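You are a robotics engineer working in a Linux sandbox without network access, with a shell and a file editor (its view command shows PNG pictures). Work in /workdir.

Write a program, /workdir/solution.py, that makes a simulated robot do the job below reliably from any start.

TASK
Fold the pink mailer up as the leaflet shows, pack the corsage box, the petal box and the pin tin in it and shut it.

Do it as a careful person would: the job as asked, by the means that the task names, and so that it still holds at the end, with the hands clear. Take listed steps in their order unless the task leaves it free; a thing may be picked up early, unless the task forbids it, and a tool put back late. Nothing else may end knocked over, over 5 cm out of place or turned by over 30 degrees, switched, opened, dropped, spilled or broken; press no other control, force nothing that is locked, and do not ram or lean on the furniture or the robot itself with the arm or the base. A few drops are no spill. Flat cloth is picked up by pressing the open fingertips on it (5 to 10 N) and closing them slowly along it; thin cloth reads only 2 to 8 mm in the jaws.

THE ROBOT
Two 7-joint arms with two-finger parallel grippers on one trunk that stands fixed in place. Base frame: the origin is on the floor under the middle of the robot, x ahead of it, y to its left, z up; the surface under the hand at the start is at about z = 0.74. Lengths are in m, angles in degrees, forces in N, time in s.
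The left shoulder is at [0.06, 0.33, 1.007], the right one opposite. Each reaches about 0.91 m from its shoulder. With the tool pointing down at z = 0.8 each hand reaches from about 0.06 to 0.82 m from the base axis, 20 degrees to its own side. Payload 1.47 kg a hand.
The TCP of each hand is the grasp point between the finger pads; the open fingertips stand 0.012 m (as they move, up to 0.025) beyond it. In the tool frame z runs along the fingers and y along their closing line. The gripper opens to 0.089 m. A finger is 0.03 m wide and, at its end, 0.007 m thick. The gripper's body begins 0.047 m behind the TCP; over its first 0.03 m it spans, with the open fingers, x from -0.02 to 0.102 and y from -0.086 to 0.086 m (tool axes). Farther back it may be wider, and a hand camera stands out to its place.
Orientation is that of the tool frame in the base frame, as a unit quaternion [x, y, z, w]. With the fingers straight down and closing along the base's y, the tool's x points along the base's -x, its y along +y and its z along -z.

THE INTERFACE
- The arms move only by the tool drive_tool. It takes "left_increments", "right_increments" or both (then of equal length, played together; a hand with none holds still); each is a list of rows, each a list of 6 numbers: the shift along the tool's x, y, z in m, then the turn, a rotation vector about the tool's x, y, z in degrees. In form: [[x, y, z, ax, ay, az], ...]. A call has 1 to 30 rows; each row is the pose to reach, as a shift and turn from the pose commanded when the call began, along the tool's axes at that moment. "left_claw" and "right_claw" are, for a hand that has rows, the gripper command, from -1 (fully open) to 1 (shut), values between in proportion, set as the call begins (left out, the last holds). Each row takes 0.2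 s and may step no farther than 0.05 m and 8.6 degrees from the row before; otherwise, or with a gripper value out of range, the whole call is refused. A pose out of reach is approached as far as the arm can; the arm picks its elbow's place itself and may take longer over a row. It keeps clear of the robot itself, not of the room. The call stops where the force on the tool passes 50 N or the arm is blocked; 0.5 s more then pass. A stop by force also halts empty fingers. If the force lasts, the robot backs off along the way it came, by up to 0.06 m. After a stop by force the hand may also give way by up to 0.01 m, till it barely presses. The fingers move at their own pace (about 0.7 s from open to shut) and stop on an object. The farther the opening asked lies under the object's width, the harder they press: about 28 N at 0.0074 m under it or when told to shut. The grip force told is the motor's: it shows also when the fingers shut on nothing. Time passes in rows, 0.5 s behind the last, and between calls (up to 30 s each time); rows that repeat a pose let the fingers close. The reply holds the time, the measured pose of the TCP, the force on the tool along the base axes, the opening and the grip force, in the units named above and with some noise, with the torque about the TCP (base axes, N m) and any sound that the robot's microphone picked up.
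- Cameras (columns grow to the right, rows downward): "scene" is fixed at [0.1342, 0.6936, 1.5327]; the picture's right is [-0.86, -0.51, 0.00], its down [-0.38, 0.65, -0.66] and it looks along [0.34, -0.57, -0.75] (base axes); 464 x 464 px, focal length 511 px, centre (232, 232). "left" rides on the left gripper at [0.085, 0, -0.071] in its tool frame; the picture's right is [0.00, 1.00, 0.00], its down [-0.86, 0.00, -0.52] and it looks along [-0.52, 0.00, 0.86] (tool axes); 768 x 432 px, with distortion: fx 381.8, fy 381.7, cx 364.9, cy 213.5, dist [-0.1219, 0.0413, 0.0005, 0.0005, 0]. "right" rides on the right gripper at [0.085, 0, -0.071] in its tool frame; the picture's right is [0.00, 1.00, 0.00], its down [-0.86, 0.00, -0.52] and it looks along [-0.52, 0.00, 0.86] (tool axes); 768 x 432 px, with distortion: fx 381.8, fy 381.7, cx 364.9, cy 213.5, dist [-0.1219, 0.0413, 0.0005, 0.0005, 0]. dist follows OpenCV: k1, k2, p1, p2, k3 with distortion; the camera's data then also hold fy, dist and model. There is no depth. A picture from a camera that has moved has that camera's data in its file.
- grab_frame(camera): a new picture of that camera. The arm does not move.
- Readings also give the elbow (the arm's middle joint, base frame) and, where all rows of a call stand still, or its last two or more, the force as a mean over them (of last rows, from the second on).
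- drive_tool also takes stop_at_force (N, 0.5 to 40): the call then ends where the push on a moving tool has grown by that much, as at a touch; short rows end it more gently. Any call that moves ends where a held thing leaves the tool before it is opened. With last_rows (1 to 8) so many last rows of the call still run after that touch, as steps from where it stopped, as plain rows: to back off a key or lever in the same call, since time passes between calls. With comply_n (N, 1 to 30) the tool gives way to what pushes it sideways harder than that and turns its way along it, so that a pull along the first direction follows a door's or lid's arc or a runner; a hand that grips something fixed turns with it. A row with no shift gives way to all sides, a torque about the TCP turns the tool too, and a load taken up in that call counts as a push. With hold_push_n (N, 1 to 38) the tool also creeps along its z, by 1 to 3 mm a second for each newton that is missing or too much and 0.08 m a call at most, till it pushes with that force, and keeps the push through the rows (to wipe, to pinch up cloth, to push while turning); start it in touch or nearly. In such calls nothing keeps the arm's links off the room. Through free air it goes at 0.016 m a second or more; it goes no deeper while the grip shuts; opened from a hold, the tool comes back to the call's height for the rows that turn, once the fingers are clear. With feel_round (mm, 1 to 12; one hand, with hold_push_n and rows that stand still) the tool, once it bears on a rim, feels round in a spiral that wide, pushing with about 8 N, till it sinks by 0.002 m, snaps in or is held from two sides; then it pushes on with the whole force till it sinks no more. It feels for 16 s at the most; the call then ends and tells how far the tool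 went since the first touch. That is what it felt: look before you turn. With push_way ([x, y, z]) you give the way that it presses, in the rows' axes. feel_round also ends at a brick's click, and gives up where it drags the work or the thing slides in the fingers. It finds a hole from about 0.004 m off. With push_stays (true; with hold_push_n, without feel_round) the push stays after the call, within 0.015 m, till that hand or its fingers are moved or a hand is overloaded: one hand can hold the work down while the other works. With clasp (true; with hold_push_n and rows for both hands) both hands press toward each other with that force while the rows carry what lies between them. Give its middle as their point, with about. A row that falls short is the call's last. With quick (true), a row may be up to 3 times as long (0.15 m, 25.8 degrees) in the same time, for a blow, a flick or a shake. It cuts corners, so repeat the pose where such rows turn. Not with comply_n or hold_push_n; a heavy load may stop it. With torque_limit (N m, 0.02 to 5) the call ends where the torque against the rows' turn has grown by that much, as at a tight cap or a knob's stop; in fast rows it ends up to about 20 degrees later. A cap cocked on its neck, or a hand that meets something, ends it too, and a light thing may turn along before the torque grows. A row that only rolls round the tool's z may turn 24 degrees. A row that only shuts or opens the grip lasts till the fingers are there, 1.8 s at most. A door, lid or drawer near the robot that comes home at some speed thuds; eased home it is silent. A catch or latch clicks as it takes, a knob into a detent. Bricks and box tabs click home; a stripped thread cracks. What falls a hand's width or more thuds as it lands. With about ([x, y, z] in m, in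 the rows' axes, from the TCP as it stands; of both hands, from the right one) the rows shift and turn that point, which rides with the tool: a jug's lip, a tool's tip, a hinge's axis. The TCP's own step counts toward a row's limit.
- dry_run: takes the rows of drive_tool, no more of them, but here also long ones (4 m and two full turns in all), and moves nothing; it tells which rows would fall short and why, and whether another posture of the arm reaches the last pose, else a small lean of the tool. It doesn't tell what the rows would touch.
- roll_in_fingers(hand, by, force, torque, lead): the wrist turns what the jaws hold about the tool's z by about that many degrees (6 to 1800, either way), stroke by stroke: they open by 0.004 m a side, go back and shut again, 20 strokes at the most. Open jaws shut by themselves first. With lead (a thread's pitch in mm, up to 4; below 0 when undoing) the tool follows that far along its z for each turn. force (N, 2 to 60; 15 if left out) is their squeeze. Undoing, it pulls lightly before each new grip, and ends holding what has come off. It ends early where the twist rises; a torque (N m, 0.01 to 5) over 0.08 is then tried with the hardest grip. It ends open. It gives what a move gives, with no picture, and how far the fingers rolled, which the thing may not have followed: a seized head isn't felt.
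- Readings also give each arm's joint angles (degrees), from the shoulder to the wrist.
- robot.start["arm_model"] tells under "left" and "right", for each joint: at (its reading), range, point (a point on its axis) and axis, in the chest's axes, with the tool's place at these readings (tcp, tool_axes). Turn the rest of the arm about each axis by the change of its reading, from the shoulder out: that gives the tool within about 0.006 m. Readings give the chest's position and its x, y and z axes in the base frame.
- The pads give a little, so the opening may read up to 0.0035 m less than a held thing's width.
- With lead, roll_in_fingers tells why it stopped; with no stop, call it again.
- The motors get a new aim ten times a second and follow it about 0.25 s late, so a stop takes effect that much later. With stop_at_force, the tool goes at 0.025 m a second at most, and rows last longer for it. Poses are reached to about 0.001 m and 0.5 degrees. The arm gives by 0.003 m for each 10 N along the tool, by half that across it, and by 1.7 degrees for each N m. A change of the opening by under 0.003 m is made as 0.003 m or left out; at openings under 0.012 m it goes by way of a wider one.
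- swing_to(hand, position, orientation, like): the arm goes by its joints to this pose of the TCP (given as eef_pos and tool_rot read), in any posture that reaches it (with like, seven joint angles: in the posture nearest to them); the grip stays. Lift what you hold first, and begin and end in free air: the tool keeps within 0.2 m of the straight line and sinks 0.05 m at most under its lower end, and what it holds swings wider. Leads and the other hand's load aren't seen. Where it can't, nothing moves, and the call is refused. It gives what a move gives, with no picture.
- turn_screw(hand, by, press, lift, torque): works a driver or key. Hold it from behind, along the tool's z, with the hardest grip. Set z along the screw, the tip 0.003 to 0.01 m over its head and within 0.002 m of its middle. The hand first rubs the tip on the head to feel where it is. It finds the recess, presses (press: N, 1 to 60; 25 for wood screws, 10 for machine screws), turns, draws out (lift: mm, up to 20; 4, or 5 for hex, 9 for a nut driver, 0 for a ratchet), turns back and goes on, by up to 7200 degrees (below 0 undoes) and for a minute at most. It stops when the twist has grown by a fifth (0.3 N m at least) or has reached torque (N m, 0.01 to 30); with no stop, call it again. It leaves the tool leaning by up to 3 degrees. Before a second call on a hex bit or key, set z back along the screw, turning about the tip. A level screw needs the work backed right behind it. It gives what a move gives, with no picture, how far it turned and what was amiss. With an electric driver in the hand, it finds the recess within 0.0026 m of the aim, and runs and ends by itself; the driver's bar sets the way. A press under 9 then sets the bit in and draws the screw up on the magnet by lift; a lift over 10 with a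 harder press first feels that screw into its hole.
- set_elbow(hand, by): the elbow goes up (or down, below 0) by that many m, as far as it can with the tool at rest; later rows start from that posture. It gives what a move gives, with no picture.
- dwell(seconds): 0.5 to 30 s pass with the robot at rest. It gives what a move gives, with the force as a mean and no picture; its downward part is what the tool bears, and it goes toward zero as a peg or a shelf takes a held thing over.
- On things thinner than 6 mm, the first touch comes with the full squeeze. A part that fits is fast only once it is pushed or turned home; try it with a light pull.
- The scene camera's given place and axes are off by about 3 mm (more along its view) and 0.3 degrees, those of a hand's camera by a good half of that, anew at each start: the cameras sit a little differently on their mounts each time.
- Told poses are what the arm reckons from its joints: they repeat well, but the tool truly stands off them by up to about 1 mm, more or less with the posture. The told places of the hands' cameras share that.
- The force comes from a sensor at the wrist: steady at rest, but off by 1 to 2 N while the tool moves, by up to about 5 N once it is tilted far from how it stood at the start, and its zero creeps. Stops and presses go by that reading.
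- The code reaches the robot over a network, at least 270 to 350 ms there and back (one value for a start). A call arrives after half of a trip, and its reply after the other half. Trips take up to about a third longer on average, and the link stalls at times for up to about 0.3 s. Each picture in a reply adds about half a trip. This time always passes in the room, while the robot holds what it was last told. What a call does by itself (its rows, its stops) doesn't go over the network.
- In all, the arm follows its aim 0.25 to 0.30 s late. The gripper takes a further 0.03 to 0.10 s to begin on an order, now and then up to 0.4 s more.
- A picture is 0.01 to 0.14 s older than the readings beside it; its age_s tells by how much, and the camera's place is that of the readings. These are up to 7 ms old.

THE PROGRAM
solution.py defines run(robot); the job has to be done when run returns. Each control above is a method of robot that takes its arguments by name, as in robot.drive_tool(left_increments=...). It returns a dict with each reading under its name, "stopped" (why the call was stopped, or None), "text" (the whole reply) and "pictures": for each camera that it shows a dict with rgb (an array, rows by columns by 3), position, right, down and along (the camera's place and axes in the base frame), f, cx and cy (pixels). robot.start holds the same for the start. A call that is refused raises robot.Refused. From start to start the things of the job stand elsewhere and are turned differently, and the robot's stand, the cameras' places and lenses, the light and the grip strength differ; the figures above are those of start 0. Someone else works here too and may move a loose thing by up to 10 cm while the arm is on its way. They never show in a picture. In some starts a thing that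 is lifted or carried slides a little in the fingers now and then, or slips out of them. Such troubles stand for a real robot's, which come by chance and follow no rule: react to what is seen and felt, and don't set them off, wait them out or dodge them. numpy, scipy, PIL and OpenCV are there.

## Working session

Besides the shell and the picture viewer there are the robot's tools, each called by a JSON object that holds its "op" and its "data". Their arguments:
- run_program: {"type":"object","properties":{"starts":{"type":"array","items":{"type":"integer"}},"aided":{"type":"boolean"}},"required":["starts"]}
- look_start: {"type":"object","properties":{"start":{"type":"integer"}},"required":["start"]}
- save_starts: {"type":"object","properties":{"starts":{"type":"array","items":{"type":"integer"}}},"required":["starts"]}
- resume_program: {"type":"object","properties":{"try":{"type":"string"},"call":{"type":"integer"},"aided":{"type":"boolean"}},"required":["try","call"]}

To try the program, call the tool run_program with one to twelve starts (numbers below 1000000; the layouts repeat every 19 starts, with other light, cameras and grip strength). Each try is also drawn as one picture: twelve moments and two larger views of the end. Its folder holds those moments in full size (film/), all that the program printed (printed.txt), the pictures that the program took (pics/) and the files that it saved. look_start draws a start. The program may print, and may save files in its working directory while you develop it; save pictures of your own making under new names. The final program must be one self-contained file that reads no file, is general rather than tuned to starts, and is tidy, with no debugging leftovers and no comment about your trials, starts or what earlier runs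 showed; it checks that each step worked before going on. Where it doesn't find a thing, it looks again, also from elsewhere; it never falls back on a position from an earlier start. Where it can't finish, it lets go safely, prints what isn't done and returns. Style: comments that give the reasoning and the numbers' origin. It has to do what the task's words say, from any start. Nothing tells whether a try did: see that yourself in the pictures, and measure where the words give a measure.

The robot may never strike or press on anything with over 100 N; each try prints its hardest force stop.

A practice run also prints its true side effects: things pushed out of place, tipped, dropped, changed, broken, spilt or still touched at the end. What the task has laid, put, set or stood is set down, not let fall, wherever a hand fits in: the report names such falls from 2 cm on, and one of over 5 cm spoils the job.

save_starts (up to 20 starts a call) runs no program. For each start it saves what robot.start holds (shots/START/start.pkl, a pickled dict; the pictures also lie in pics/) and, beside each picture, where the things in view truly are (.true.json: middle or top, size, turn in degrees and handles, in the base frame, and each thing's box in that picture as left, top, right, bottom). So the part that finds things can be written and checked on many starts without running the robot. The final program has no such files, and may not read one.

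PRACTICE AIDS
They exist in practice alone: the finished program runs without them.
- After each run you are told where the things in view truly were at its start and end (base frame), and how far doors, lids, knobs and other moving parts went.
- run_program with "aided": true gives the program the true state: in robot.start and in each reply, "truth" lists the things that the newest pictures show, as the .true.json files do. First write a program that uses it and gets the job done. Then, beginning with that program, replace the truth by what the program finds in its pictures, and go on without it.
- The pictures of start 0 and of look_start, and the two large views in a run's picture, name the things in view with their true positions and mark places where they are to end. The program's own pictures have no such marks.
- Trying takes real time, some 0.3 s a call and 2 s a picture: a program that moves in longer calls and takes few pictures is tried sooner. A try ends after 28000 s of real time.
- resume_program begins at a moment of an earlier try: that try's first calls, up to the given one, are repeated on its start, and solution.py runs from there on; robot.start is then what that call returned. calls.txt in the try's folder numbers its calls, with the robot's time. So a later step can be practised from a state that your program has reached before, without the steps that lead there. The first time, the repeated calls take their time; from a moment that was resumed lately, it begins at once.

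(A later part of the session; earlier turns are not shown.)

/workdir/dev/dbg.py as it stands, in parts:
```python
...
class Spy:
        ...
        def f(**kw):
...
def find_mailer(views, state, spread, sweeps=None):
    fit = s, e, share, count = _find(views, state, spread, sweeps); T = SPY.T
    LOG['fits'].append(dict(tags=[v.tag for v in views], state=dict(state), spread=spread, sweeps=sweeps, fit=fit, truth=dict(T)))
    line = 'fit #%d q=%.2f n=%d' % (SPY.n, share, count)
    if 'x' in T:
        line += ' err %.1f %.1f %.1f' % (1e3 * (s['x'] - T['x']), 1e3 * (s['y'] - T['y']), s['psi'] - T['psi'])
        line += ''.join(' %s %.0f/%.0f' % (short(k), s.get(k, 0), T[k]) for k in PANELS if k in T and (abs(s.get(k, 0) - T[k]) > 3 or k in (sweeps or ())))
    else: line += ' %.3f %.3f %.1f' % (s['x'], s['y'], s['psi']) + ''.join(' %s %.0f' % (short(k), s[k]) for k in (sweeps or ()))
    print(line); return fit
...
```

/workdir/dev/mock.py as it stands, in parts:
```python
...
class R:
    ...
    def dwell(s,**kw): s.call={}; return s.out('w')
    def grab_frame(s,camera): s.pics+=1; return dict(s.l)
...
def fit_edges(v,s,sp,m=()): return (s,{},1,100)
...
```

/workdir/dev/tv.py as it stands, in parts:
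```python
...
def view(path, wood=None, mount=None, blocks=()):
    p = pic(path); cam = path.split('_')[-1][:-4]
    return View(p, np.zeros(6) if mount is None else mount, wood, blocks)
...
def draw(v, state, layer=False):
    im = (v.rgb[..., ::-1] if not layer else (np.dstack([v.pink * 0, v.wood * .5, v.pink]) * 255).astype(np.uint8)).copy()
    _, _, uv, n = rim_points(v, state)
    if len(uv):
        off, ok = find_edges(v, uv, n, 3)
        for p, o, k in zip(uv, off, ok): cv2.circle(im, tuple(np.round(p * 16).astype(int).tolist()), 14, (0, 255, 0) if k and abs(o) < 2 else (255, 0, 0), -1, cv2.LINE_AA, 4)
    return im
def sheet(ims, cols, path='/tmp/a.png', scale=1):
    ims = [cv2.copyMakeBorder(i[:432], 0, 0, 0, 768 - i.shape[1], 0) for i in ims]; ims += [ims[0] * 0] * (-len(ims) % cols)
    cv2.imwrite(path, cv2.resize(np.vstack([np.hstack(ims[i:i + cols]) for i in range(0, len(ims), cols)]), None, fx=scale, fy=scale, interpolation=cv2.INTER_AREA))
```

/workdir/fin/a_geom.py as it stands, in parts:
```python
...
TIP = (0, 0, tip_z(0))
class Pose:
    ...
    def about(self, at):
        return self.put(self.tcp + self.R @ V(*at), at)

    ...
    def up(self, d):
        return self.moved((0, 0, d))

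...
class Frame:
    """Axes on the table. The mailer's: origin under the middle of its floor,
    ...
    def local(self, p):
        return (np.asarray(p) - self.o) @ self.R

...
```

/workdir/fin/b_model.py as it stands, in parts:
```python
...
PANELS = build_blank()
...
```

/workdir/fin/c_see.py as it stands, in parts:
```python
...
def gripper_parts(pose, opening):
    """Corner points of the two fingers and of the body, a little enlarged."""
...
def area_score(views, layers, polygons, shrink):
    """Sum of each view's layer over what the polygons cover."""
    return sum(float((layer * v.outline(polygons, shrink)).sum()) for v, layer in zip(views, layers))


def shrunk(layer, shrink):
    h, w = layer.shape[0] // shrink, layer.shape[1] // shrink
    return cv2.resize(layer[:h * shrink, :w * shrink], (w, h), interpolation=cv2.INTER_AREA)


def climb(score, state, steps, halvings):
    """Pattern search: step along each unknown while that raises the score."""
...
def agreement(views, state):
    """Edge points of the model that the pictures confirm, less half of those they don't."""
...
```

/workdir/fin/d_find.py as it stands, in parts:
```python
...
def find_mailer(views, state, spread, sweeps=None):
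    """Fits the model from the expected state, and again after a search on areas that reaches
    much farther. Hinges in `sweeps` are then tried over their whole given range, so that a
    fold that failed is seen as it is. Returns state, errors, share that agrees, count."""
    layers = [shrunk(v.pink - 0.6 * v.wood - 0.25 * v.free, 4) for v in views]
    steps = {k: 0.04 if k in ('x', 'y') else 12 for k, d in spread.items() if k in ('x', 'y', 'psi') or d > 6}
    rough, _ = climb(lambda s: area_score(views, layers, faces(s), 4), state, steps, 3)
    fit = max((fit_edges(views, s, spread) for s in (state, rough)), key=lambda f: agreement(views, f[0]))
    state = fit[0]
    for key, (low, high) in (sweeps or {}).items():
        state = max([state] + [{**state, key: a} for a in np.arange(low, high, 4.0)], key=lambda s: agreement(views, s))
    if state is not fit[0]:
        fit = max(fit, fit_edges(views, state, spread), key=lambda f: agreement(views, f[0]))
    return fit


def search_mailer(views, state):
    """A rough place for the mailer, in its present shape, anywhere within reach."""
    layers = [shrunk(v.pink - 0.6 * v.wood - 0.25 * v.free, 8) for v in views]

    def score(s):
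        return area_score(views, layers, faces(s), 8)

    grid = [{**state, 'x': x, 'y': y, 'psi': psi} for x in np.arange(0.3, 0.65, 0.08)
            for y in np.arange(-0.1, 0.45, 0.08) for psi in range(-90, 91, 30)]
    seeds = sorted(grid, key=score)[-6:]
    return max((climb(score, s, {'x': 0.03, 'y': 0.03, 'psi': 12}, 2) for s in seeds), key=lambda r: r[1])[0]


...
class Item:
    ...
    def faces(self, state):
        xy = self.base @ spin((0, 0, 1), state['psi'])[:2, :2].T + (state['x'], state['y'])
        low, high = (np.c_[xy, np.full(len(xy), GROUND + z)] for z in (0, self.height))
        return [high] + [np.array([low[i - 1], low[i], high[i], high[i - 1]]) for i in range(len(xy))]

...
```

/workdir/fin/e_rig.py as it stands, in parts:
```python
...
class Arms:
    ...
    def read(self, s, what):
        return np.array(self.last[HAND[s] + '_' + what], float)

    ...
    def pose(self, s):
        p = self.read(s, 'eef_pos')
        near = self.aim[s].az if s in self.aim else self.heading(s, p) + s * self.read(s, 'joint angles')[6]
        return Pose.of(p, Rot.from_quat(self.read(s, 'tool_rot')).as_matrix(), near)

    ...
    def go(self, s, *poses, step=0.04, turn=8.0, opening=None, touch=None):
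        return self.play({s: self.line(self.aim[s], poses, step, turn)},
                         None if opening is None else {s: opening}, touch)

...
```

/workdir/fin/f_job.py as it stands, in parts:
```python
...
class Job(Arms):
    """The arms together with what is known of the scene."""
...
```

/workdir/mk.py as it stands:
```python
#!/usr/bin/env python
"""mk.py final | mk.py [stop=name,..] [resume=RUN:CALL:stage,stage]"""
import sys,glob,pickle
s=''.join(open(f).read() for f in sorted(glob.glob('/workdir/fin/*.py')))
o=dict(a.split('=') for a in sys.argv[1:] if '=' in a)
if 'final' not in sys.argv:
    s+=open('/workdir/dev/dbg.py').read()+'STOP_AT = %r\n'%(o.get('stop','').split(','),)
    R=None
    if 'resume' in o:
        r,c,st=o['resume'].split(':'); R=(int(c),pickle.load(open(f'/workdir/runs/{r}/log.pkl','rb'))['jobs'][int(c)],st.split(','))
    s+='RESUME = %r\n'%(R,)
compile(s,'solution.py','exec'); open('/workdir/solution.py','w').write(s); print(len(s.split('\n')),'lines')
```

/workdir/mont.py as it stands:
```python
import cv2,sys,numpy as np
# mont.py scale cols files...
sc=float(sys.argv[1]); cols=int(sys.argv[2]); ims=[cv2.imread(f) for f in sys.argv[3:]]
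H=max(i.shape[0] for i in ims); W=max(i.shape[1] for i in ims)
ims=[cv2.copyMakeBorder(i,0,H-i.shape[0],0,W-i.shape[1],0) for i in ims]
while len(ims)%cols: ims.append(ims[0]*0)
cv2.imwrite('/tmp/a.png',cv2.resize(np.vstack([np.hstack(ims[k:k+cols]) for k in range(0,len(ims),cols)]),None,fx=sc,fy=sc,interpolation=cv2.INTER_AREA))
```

View /tmp/a.png

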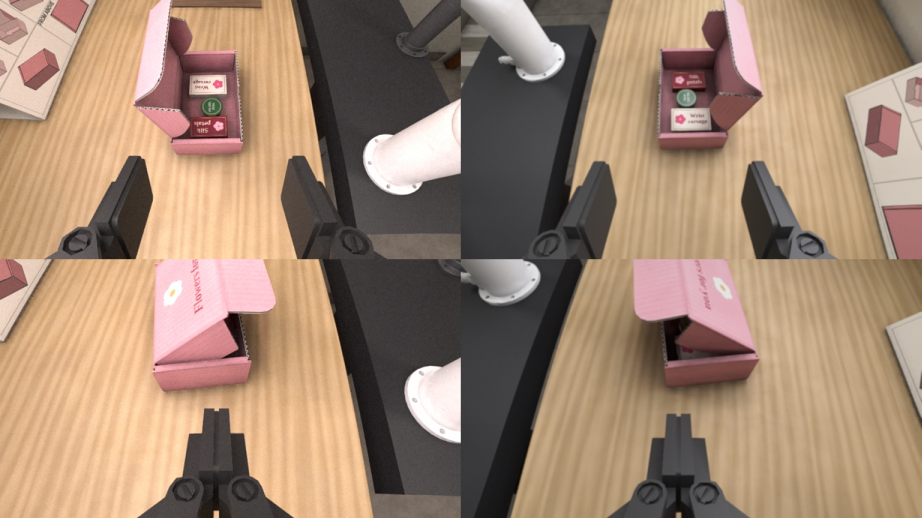

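```bash
cd /workdir && cat mkx.sh; cat > dev/x2.py <<'EOF'
def run(robot):
    global SPY
    SPY = Spy(robot); job = Job(SPY); SPY.n = 343
    for c in ('scene', 'left', 'right'): SPY.grab_frame(camera=c)
    r = SPY.dwell(seconds=0.5)
    T = SPY.T; M = Frame(T['x'], T['y'], T['psi'])
    def show(tag):
        r = job.robot.dwell(seconds=1.0)
        tr = {t['name'].replace('pink mailer ', ''): round(t['now'], 1) for t in r['truth'] if 'now' in t}
        print(tag, np.round(M.local(job.pose(1).about(TIP).p) * 1000, 1), np.round(r['left_force'], 1), {k: tr.get(k) for k in ('lid', 'tuck flap', 'front wall', 'back wall', 'left lid wing', 'right lid wing')})
    job.aim[1] = job.aim[1].about(TIP)
    show('start')
    P = job.aim[1]
    for dz in (-0.002, -0.004, -0.007, 0, 0.003, 0.006, 0.01, 0.015, 0.02, 0.03):
        job.go(1, P.up(dz), step=0.003); show('dz %.0f' % (dz * 1000))
    def at(x, y, z): return M.pose((x, y, z), 0, (0, 0), TIP)
    for x, y in ((-0.05, 0.0), (-0.045, 0.07)):
        job.go(1, at(x, y, 0.11)); job.go(1, at(x, y, 0.07), step=0.005); show('near')
        for z in (0.066, 0.064, 0.062, 0.058, 0.066, 0.07, 0.075, 0.11):
            job.go(1, at(x, y, z), step=0.003); show('x %.3f z %.3f' % (x, z))
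EOF
./mkx.sh dev/x2.py
```

```text
#!/bin/bash
python mk.py >/dev/null; cat $1 >> solution.py; python -c "compile(open('solution.py').read(),'s','exec')"
```

{"op": "resume_program", "data": {"try": "046_start0", "call": 343, "aided": true}}

```text
start 0: the program ran to its end; ended at 841 s after 63 calls; force stops 0; side effects: none; picture: runs/048_start0/film.png
truly, at the start (base frame, m): pink mailer middle [0.419, 0.2, 0.741], turned -79.0 degrees; corsage box middle [0.517, -0.177, 0.756], turned -90.0 degrees; pink mailer inside top [0.423, 0.201, 0.743], turned -79.0 degrees; petal box middle [0.432, -0.177, 0.755], turned -90.0 degrees; pin tin middle [0.347, -0.177, 0.754], turned -90.0 degrees; order board middle [0.432, -0.177, 0.743], turned -90.0 degrees; pink mailer front wall middle [0.328, 0.183, 0.741], turned to 0.0 degrees (shut 90.0, open 0.0); pink mailer back wall middle [0.511, 0.217, 0.741], turned to -0.0 degrees (shut 90.0, open 0.0); pink mailer left outer wall middle [0.394, 0.333, 0.741], turned to 0.0 degrees (shut 90.0, open 0.0); pink mailer left front ear middle [0.306, 0.309, 0.741], turned to -0.0 degrees (shut 90.0, open 0.0); pink mailer right outer wall middle [0.444, 0.067, 0.741], turned to 0.0 degrees (shut 90.0, open 0.0); pink mailer left back ear middle [0.486, 0.342, 0.741], turned to 0.0 degrees (shut 90.0, open 0.0); pink mailer left wall top middle [0.388, 0.367, 0.741], turned to 0.0 degrees (shut 90.0, open 0.0); pink mailer right front ear middle [0.352, 0.058, 0.741], turned to -0.0 degrees (shut 90.0, open 0.0); pink mailer right back ear middle [0.533, 0.092, 0.741], turned to 0.0 degrees (shut 90.0, open 0.0); pink mailer right wall top middle [0.45, 0.033, 0.741], turned to 0.0 degrees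 (shut 90.0, open 0.0)
truly, at the end (base frame, m): pink mailer middle [0.436, 0.235, 0.741], turned -83.0 degrees; pink mailer left wall top middle [0.424, 0.334, 0.805], turned to 89.7 degrees (shut 90.0, open 0.0); pink mailer left lid wing middle [0.426, 0.324, 0.78], turned to 94.9 degrees (shut 90.0, open 0.0); pink mailer lid middle [0.437, 0.235, 0.803], turned to 90.8 degrees (shut 90.0, open 0.0); pink mailer left inner wall middle [0.424, 0.33, 0.774], turned to 89.7 degrees (shut 90.0, open 0.0); pink mailer left outer wall middle [0.423, 0.337, 0.773], turned to 89.6 degrees (shut 90.0, open 0.0); pink mailer tuck flap middle [0.377, 0.228, 0.774], turned to 88.8 degrees (shut 90.0, open 0.0); pink mailer front wall middle [0.375, 0.227, 0.773], turned to 90.1 degrees (shut 90.0, open 0.0); pink mailer right wall top middle [0.447, 0.135, 0.805], turned to 87.9 degrees (shut 90.0, open 0.0); pink mailer right front ear middle [0.413, 0.131, 0.772], turned to 89.5 degrees (shut 90.0, open 0.0); pink mailer back wall middle [0.496, 0.242, 0.773], turned to 90.3 degrees (shut 90.0, open 0.0); pink mailer right outer wall middle [0.448, 0.132, 0.773], turned to 89.6 degrees (shut 90.0, open 0.0); pink mailer right lid wing middle [0.446, 0.149, 0.781], turned to 103.1 degrees (shut 90.0, open 0.0); pink mailer right inner wall middle [0.447, 0.139, 0.774], turned to 91.4 degrees (shut 90.0, open 0.0); pink mailer right back ear middle [0.481, 0.139, 0.772], turned to 89.5 degrees (shut 90.0, open 0.0); order board middle [0.432, -0.177, 0.743], turned -90.0 degrees
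truly, parts that move: pink mailer front wall turns from 90 (shut) to 0 (open) degrees: 0 at the start, 0 to 90.3 on the way, 90.1 at the end; pink mailer back wall turns from 90 (shut) to 0 (open) degrees: -0 at the start, -0 to 91.2 on the way, 90.3 at the end; pink mailer left outer wall turns from 90 (shut) to 0 (open) degrees: 0 at the start, 0 to 89.6 on the way, 89.6 at the end; pink mailer left front ear turns from 90 (shut) to 0 (open) degrees: -0 at the start, -0 to 89.5 on the way, 89.5 at the end; pink mailer right outer wall turns from 90 (shut) to 0 (open) degrees: 0 at the start, 0 to 90.4 on the way, 89.6 at the end; pink mailer left back ear turns from 90 (shut) to 0 (open) degrees: 0 at the start, 0 to 0 on the way, 0 at the end; pink mailer left wall top turns from 90 (shut) to 0 (open) degrees: 0 at the start, 0 to 89.8 on the way, 89.7 at the end; pink mailer right front ear turns from 90 (shut) to 0 (open) degrees: -0 at the start, -0 to 90 on the way, 89.5 at the end
 'front wall': 89.4, 'back wall': 91.0, 'left lid wing': 94.9, 'right lid wing': 103.1}
x -0.050 z 0.058 [-51.    0.2  61.1] [-5.2  0.6 13.9] {'lid': 91.5, 'tuck flap': 88.1, 'front wall': 89.4, 'back wall': 90.7, 'left lid wing': 94.9, 'right lid wing': 103.1}
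x -0.050 z 0.066 [-51.    0.2  64.9] [-0.3  0.   0.2] {'lid': 89.6, 'tuck flap': 90.0, 'front wall': 89.4, 'back wall': 90.7, 'left lid wing': 94.9, 'right lid wing': 103.1}
x -0.050 z 0.070 [-51.1   0.3  68.6] [0.  0.  0.4] {'lid': 87.8, 'tuck flap': 91.7, 'front wall': 89.4, 'back wall': 90.7, 'left lid wing': 94.9, 'right lid wing': 103.1}
x -0.050 z 0.075 [-51.    0.5  74. ] [ 0.3 -0.1  0.7] {'lid': 85.2, 'tuck flap': 94.1, 'front wall': 89.5, 'back wall': 90.7, 'left lid wing': 94.9, 'right lid wing': 103.1}
x -0.050 z 0.110 [-51.5  -0.2 109.3] [-0.1  0.1  0.1] {'lid': 84.5, 'tuck flap': 94.6, 'front wall': 89.5, 'back wall': 90.8, 'left lid wing': 94.9, 'right lid wing': 103.1}
near [-46.1  70.2  69.7] [ 0.2 -0.1  0.3] {'lid': 87.2, 'tuck flap': 92.3, 'front wall': 89.5, 'back wall': 90.8, 'left lid wing': 94.9, 'right lid wing': 103.1}
x -0.045 z 0.066 [-46.   70.2  65.2] [-0.1  0.3  0.2] {'lid': 89.4, 'tuck flap': 90.2, 'front wall': 89.5, 'back wall': 90.8, 'left lid wing': 94.9, 'right lid wing': 103.1}
x -0.045 z 0.064 [-46.   70.2  63.9] [0.7 0.  2. ] {'lid': 90.2, 'tuck flap': 89.4, 'front wall': 89.5, 'back wall': 90.8, 'left lid wing': 94.9, 'right lid wing': 103.1}
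x -0.045 z 0.062 [-45.8  70.2  63.7] [-1.7  0.3  8.3] {'lid': 90.4, 'tuck flap': 89.3, 'front wall': 89.6, 'back wall': 90.8, 'left lid wing': 94.9, 'right lid wing': 103.1}
x -0.045 z 0.058 [-45.   70.   63.6] [-3.6  0.3 15.7] {'lid': 91.2, 'tuck flap': 88.4, 'front wall': 90.3, 'back wall': 90.1, 'left lid wing': 94.9, 'right lid wing': 103.1}
x -0.045 z 0.066 [-46.5  70.1  64.7] [0.3 0.2 0.2] {'lid': 90.8, 'tuck flap': 88.8, 'front wall': 90.1, 'back wall': 90.3, 'left lid wing': 94.9, 'right lid wing': 103.1}
x -0.045 z 0.070 [-46.2  70.   69.3] [ 0.1  0.  -0.1] {'lid': 90.8, 'tuck flap': 88.8, 'front wall': 90.1, 'back wall': 90.3, 'left lid wing': 94.9, 'right lid wing': 103.1}
x -0.045 z 0.075 [-46.7  70.3  74. ] [0.  0.2 0.2] {'lid': 90.8, 'tuck flap': 88.8, 'front wall': 90.1, 'back wall': 90.3, 'left lid wing': 94.9, 'right lid wing': 103.1}
x -0.045 z 0.110 [-46.1  69.8 109.3] [ 0.2  0.3 -0.1] {'lid': 90.8, 'tuck flap': 88.8, 'front wall': 90.1, 'back wall': 90.3, 'left lid wing': 94.9, 'right lid wing': 103.1}
```

```bash
cd /workdir && head -18 runs/048_start0/printed.txt | sed -E "s/'(left|right) lid wing'[^,}]*//g; s/ wall//g; s/tuck //" | cut -c1-150; grep -c heard runs/048_start0/trace.txt; python mont.py 0.8 1 $(ls runs/048_start0/film/*.png | tail -1)
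```

```text
start [-23.3  -5.8  63.9] [0.1 0.4 4.6] {'lid': 91.4, 'flap': 88.1, 'front': 89.3, 'back': 90.8, , }
dz -2 [-23.4  -5.8  63.4] [-0.4 -1.3  8.8] {'lid': 91.4, 'flap': 88.1, 'front': 89.4, 'back': 90.8, , }
dz -4 [-23.1  -6.   63.1] [-3.3  0.4 13.2] {'lid': 91.5, 'flap': 88.1, 'front': 89.4, 'back': 90.7, , }
dz -7 [-23.1  -6.   62.7] [-6.9 -1.2 22.8] {'lid': 91.5, 'flap': 88.1, 'front': 89.4, 'back': 90.7, , }
dz 0 [-23.6  -5.5  64. ] [0.5 0.2 3.9] {'lid': 91.4, 'flap': 88.2, 'front': 89.4, 'back': 90.8, , }
dz 3 [-25.   -5.9  65.9] [-0.2  0.2  1.3] {'lid': 90.0, 'flap': 89.6, 'front': 89.4, 'back': 90.9, , }
dz 6 [-24.4  -5.8  68.3] [-0.1  0.1  1.2] {'lid': 88.4, 'flap': 91.2, 'front': 89.4, 'back': 90.9, , }
dz 10 [-24.9  -5.5  72.7] [0.3 0.1 1.2] {'lid': 85.9, 'flap': 93.5, 'front': 89.4, 'back': 90.9, , }
dz 15 [-24.2  -5.3  77.3] [-0.1  0.1  1.1] {'lid': 84.4, 'flap': 94.7, 'front': 89.4, 'back': 90.9, , }
dz 20 [-24.5  -5.8  83. ] [0.  0.1 1. ] {'lid': 84.4, 'flap': 94.7, 'front': 89.4, 'back': 90.9, , }
dz 30 [-24.6  -5.3  92.8] [0.  0.3 1.3] {'lid': 84.4, 'flap': 94.7, 'front': 89.4, 'back': 90.9, , }
near [-51.1   0.4  69.3] [ 0.4 -0.4  0.9] {'lid': 87.3, 'flap': 92.2, 'front': 89.4, 'back': 90.9, , }
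x -0.050 z 0.066 [-51.2   0.4  64.9] [-0.1 -0.1  0.5] {'lid': 89.5, 'flap': 90.2, 'front': 89.4, 'back': 90.9, , }
x -0.050 z 0.064 [-51.    0.2  63.5] [0.6 0.2 1.7] {'lid': 90.3, 'flap': 89.3, 'front': 89.4, 'back': 90.9, , }
x -0.050 z 0.062 [-51.2   0.2  61.6] [-0.3  0.   2.9] {'lid': 91.3, 'flap': 88.3, 'front': 89.4, 'back': 91.0, , }
x -0.050 z 0.058 [-51.    0.2  61.1] [-5.2  0.6 13.9] {'lid': 91.5, 'flap': 88.1, 'front': 89.4, 'back': 90.7, , }
x -0.050 z 0.066 [-51.    0.2  64.9] [-0.3  0.   0.2] {'lid': 89.6, 'flap': 90.0, 'front': 89.4, 'back': 90.7, , }
x -0.050 z 0.070 [-51.1   0.3  68.6] [0.  0.  0.4] {'lid': 87.8, 'flap': 91.7, 'front': 89.4, 'back': 90.7, , }
0
```

View /workdir/runs/048_start0/film.png

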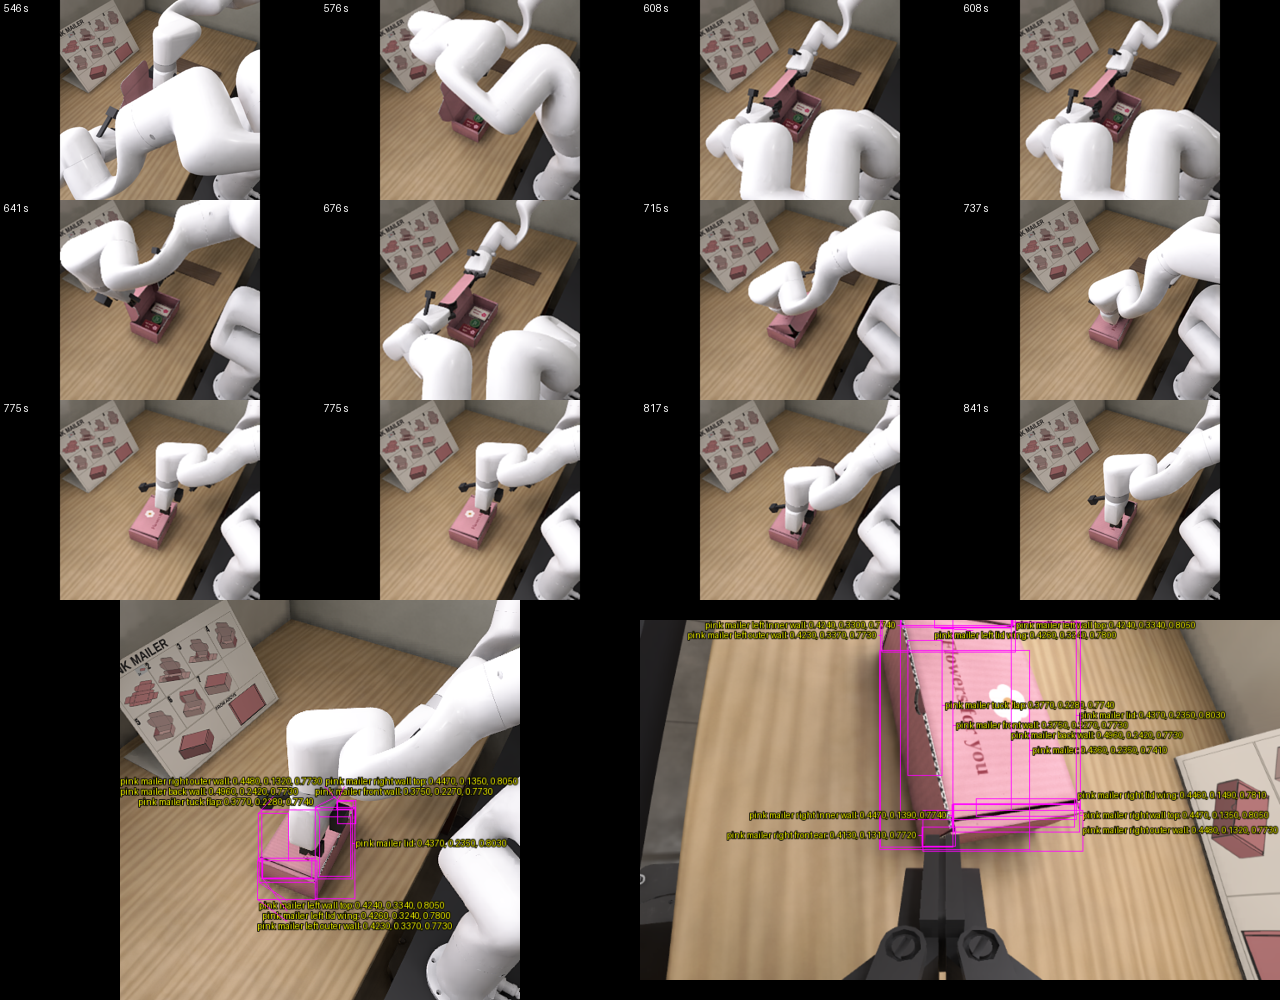

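```bash
cd /workdir && cat dev/tv.py | head -60
```

```text
"""offline helpers on top of fin/"""
import glob, json, time, pickle, sys
for f in sorted(glob.glob('/workdir/fin/[a-d]_*.py')): exec(compile(open(f).read(), f, 'exec'))
np.set_printoptions(precision=2, suppress=True, linewidth=200)
def pic(path):
    c = json.load(open(path.replace('.png', '.json'))); c['rgb'] = cv2.imread(path)[:, :, ::-1].copy(); return c
def view(path, wood=None, mount=None, blocks=()):
    p = pic(path); cam = path.split('_')[-1][:-4]
    return View(p, np.zeros(6) if mount is None else mount, wood, blocks)
def things(k):
    T = {}
    for cam in ('scene', 'left', 'right'): T.update({t['name']: t for t in json.load(open(f'/workdir/shots/{k}/pics/000_{cam}.true.json'))['things']})
    return T
def true_state(T):
    m = T['pink mailer']; return dict(x=m['centre'][0], y=m['centre'][1], psi=wrap(m['yaw'] + 90))
def draw(v, state, layer=False):
    im = (v.rgb[..., ::-1] if not layer else (np.dstack([v.pink * 0, v.wood * .5, v.pink]) * 255).astype(np.uint8)).copy()
    _, _, uv, n = rim_points(v, state)
    if len(uv):
        off, ok = find_edges(v, uv, n, 3)
        for p, o, k in zip(uv, off, ok): cv2.circle(im, tuple(np.round(p * 16).astype(int).tolist()), 14, (0, 255, 0) if k and abs(o) < 2 else (255, 0, 0), -1, cv2.LINE_AA, 4)
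    return im
def sheet(ims, cols, path='/tmp/a.png', scale=1):
    ims = [cv2.copyMakeBorder(i[:432], 0, 0, 0, 768 - i.shape[1], 0) for i in ims]; ims += [ims[0] * 0] * (-len(ims) % cols)
    cv2.imwrite(path, cv2.resize(np.vstack([np.hstack(ims[i:i + cols]) for i in range(0, len(ims), cols)]), None, fx=scale, fy=scale, interpolation=cv2.INTER_AREA))
```

```bash
cd /workdir && cat > dev/rf.py <<'EOF'
"""replay the fits of a run"""
exec(open('/workdir/dev/tv.py').read())
def load(run):
    L = pickle.load(open(f'/workdir/runs/{run}/log.pkl', 'rb'))
    files = sorted(glob.glob(f'/workdir/runs/{run}/pics/*.png'), key=lambda f: int(f.split('/')[-1].split('_')[0]))
    own = [m for m in L['views'] if m['tag'][0]]
    path = {m['tag']: f for m, f in zip(own[::-1], files[::-1])}
    meta = {m['tag']: m for m in L['views']}
    def get(tag):
        m = meta[tag]; f = path.get(tag) or f'/workdir/runs/{run}/pics/000_{tag[1]}.png'
        assert f.endswith(tag[1] + '.png'), (f, tag)
        class P: pass
        blocks = []
        for tcp, R, w in m['hands']:
            p = P(); p.tcp, p.R = tcp, R; blocks += gripper_parts(p, w)
        v = view(f, m['wood'], m['mount'], blocks); v.path = f; return v
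    L['get'] = get
    return L
def rnd(s): return {k: round(float(v), 3 if k in 'xy' else None) for k, v in s.items()}
EOF
cat > /tmp/t.py <<'EOF'
exec(open('/workdir/dev/rf.py').read())
L = load('047_start0'); f = L['fits'][-1]; vs = [L['get'](t) for t in f['tags']]
layers = [shrunk(v.pink - 0.6 * v.wood - 0.25 * v.free, 4) for v in vs]
s0 = f['fit'][0]
ims=[]
for lid, flap in ((90, 90), (49, 49), (49,60), (55,49),(77, 100)):
    s = {**s0, 'lid': lid, 'flap': flap}
    print(lid, flap, round(agreement(vs, s)), round(area_score(vs, layers, faces(s), 4)))
    if flap in (90,49) and lid!=55: ims += [draw(v, s) for v in vs]
sheet(ims, 2, scale=0.7)
EOF
python /tmp/t.py
```

```text
90 90 218 1946
49 49 243 2223
49 60 226 2177
55 49 235 2130
77 100 219 1948
```

View /tmp/a.png

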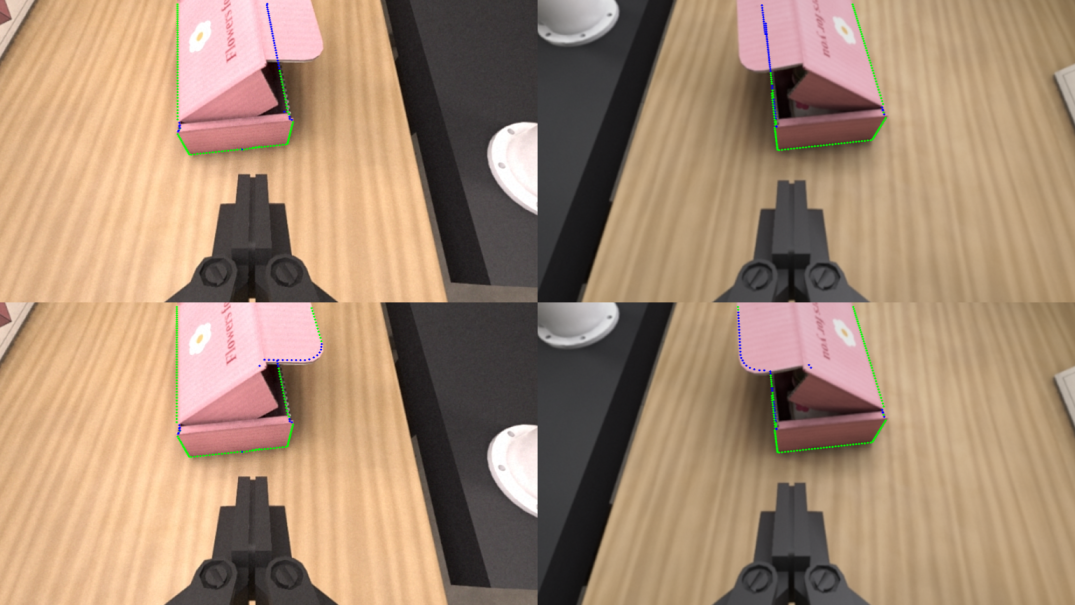

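```bash
cd /workdir && python - <<'EOF'
p='fin/d_find.py'; s=open(p).read()
a=s.index("    rough, _ = climb(lambda s: area_score"); b=s.index("def search_mailer")
s=s[:a]+'''
    def area(s):
        return area_score(views, layers, faces(s), 4)

    def merit(s):
        """Edges alone would not count pink that the model leaves unexplained."""
        return agreement(views, s) + 0.2 * area(s)

    def best(starts):
        return max((fit_edges(views, s, spread) for s in starts), key=lambda fit: merit(fit[0]))

    fit = best([state, climb(area, state, steps, 3)[0]])
    state = fit[0]
    for key, (low, high) in (sweeps or {}).items():
        state = max([state] + [{**state, key: a} for a in np.arange(low, high, 4.0)], key=merit)
    return fit if state is fit[0] else max(fit, best([state]), key=lambda fit: merit(fit[0]))


'''+s[b:]
open(p,'w').write(s)
EOF
cat > /tmp/t.py <<'EOF'
exec(open('/workdir/dev/rf.py').read())
for run in ('047_start0','046_start0','046_start8'):
    L = load(run)
    for f in L['fits']:
        vs = [L['get'](t) for t in f['tags']]; T=f['truth']; t=time.time()
        sw = f['sweeps']
        if sw and 'lid' in sw and 'flap' in f['state'] and f['state']['flap']==90: sw={**sw,'flap':(30,110)}
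        s,e,q,n = find_mailer(vs, f['state'], f['spread'], sw); o=f['fit'][0]
        d = {k:(round(o.get(k,0)),round(s.get(k,0)),round(T.get(k,-999))) for k in s if k in PANELS and abs(s[k]-o.get(k,0))>2}
        dx = 1e3*math.hypot(s['x']-o['x'], s['y']-o['y'])
        if d or dx>0.7: print(run, f['tags'][0][0], 'q %.2f>%.2f'%(f['fit'][2],q), 'dx %.1f'%dx, d, '%.1fs'%(time.time()-t))
EOF
python /tmp/t.py
```

```text
047_start0 264 q 0.91>0.91 dx 0.0 {'L wing': (98, 7, 7)} 0.3s
047_start0 296 q 0.90>0.90 dx 0.0 {'lid': (45, -12, -12)} 2.4s
046_start0 10 q 0.83>0.83 dx 76.6 {} 0.2s
046_start0 86 q 0.92>0.92 dx 78.0 {} 0.3s
046_start0 96 q 0.95>0.95 dx 0.0 {'L front ear': (83, -37, -37), 'L back ear': (83, -42, -43)} 0.3s
046_start0 113 q 0.77>0.75 dx 4.1 {'L front ear': (81, 79, 86)} 1.4s
046_start0 118 q 0.87>0.87 dx 0.0 {'R front ear': (83, -37, -37), 'R back ear': (83, -43, -41)} 0.3s
046_start0 168 q 0.84>0.84 dx 0.0 {'L outer': (78, 43, 90)} 0.2s
046_start0 184 q 0.79>0.76 dx 3.2 {'L front ear': (90, 83, 90), 'L outer': (90, 112, 90)} 0.3s
046_start0 189 q 0.84>0.84 dx 0.0 {'R outer': (78, 40, 40)} 0.3s
046_start0 208 q 0.88>0.88 dx 54.5 {} 0.3s
046_start0 264 q 0.91>0.91 dx 0.0 {'L wing': (98, 7, 7)} 0.3s
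046_start0 298 q 0.92>0.91 dx 0.0 {'flap': (43, 64, 81)} 2.1s
046_start0 302 q 0.92>0.92 dx 0.0 {'L wing': (98, 84, 85), 'R wing': (98, 124, 104), 'flap': (82, 42, 81)} 0.3s
046_start0 332 q 0.86>0.86 dx 0.0 {'lid': (45, -11, -12)} 2.1s
046_start0 348 q 0.77>0.77 dx 0.0 {'lid': (45, 76, 77)} 1.2s
046_start0 358 q 0.87>0.87 dx 0.0 {'lid': (45, 79, 92)} 1.2s
046_start0 368 q 0.86>0.86 dx 0.0 {'lid': (45, 80, 92)} 1.1s
046_start0 378 q 0.92>0.94 dx 0.0 {'lid': (85, 90, 92), 'flap': (94, 90, 88)} 1.2s
046_start8 10 q 0.77>0.77 dx 112.5 {} 0.2s
046_start8 16 q 0.79>0.79 dx 14.7 {} 0.2s
```

```bash
cd /workdir && sed -i "s/fit=fit, truth=dict(T)/fit=(dict(s), e, share, count), truth=dict(T)/" dev/dbg.py && cat > /tmp/t.py <<'EOF'
exec(open('/workdir/dev/rf.py').read())
L = load('047_start0'); f = L['fits'][-1]; vs = [L['get'](t) for t in f['tags']]
layers = [shrunk(v.pink - 0.6 * v.wood - 0.25 * v.free, 4) for v in vs]
area=lambda s: area_score(vs, layers, faces(s), 4)
st=f['state']; print(rnd(st)); spread=f['spread']
steps = {k: 0.04 if k in ('x', 'y') else 12 for k, d in spread.items() if k in ('x', 'y', 'psi') or d > 6}
r=climb(area, st, steps, 3); print(rnd(r[0]), r[1])
s0=f['fit'][0]
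for lid in range(30,95,8): s={**s0,'lid':lid}; print(lid, round(agreement(vs,s)), round(area(s)), end=' | ')
L = load('046_start0'); ims=[]
for f in L['fits']:
    if f['tags'][0][0] in (113,184):
        vs = [L['get'](t) for t in f['tags']]
        s,e,q,n = find_mailer(vs, f['state'], f['spread'], f['sweeps']); T=f['truth']
        print('\n', rnd(s), 'err', 1e3*(s['x']-T['x']), 1e3*(s['y']-T['y']))
        ims += [draw(v, s) for v in vs]
sheet(ims,2,scale=0.7)
EOF
python /tmp/t.py; grep -E "fit #(114|185) " runs/046_start0/printed.txt
```

```text
{'x': 0.441, 'y': 0.207, 'psi': 2, 'front': 90, 'L front ear': 85, 'R front ear': 90, 'back': 89, 'L wing': 91, 'lid': 90, 'L back ear': 90, 'R back ear': 90, 'R outer': 90, 'L outer': 90, 'L top': 90, 'L inner': 90, 'R top': 90, 'R inner': 90, 'R wing': 104, 'flap': 90}
{'x': 0.451, 'y': 0.212, 'psi': 10, 'front': 90, 'L front ear': 85, 'R front ear': 90, 'back': 89, 'L wing': 91, 'lid': 90, 'L back ear': 90, 'R back ear': 90, 'R outer': 90, 'L outer': 90, 'L top': 90, 'L inner': 90, 'R top': 90, 'R inner': 90, 'R wing': 104, 'flap': 90} 1928.8118896484375
30 194 1964 | 38 190 1987 | 46 205 2013 | 54 196 2006 | 62 183 1979 | 70 176 1953 | 78 192 1941 | 86 176 1943 | 94 214 1946 | 
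 {'x': 0.481, 'y': 0.199, 'psi': 2, 'front': 88, 'L front ear': 79, 'R front ear': -37, 'back': 83, 'L wing': 6, 'lid': -9, 'L back ear': 82, 'R back ear': -42} err 2.0703195631873172 -1.6473355701943915

 {'x': 0.492, 'y': 0.203, 'psi': 5, 'front': 88, 'L front ear': 83, 'R front ear': 74, 'back': 89, 'L wing': 7, 'lid': -7, 'L back ear': 90, 'R back ear': 81, 'R outer': 44, 'L outer': 112, 'L top': 90, 'L inner': 90} err 1.6023487425594896 -0.30446386634380707
fit #114 q=0.77 n=146 err -1.5 0.4 -0.1 LFE 81/86 LBE 83/84
fit #185 q=0.79 n=128 err -1.6 -0.9 0.4 RFE 74/86 RO 44/41
```

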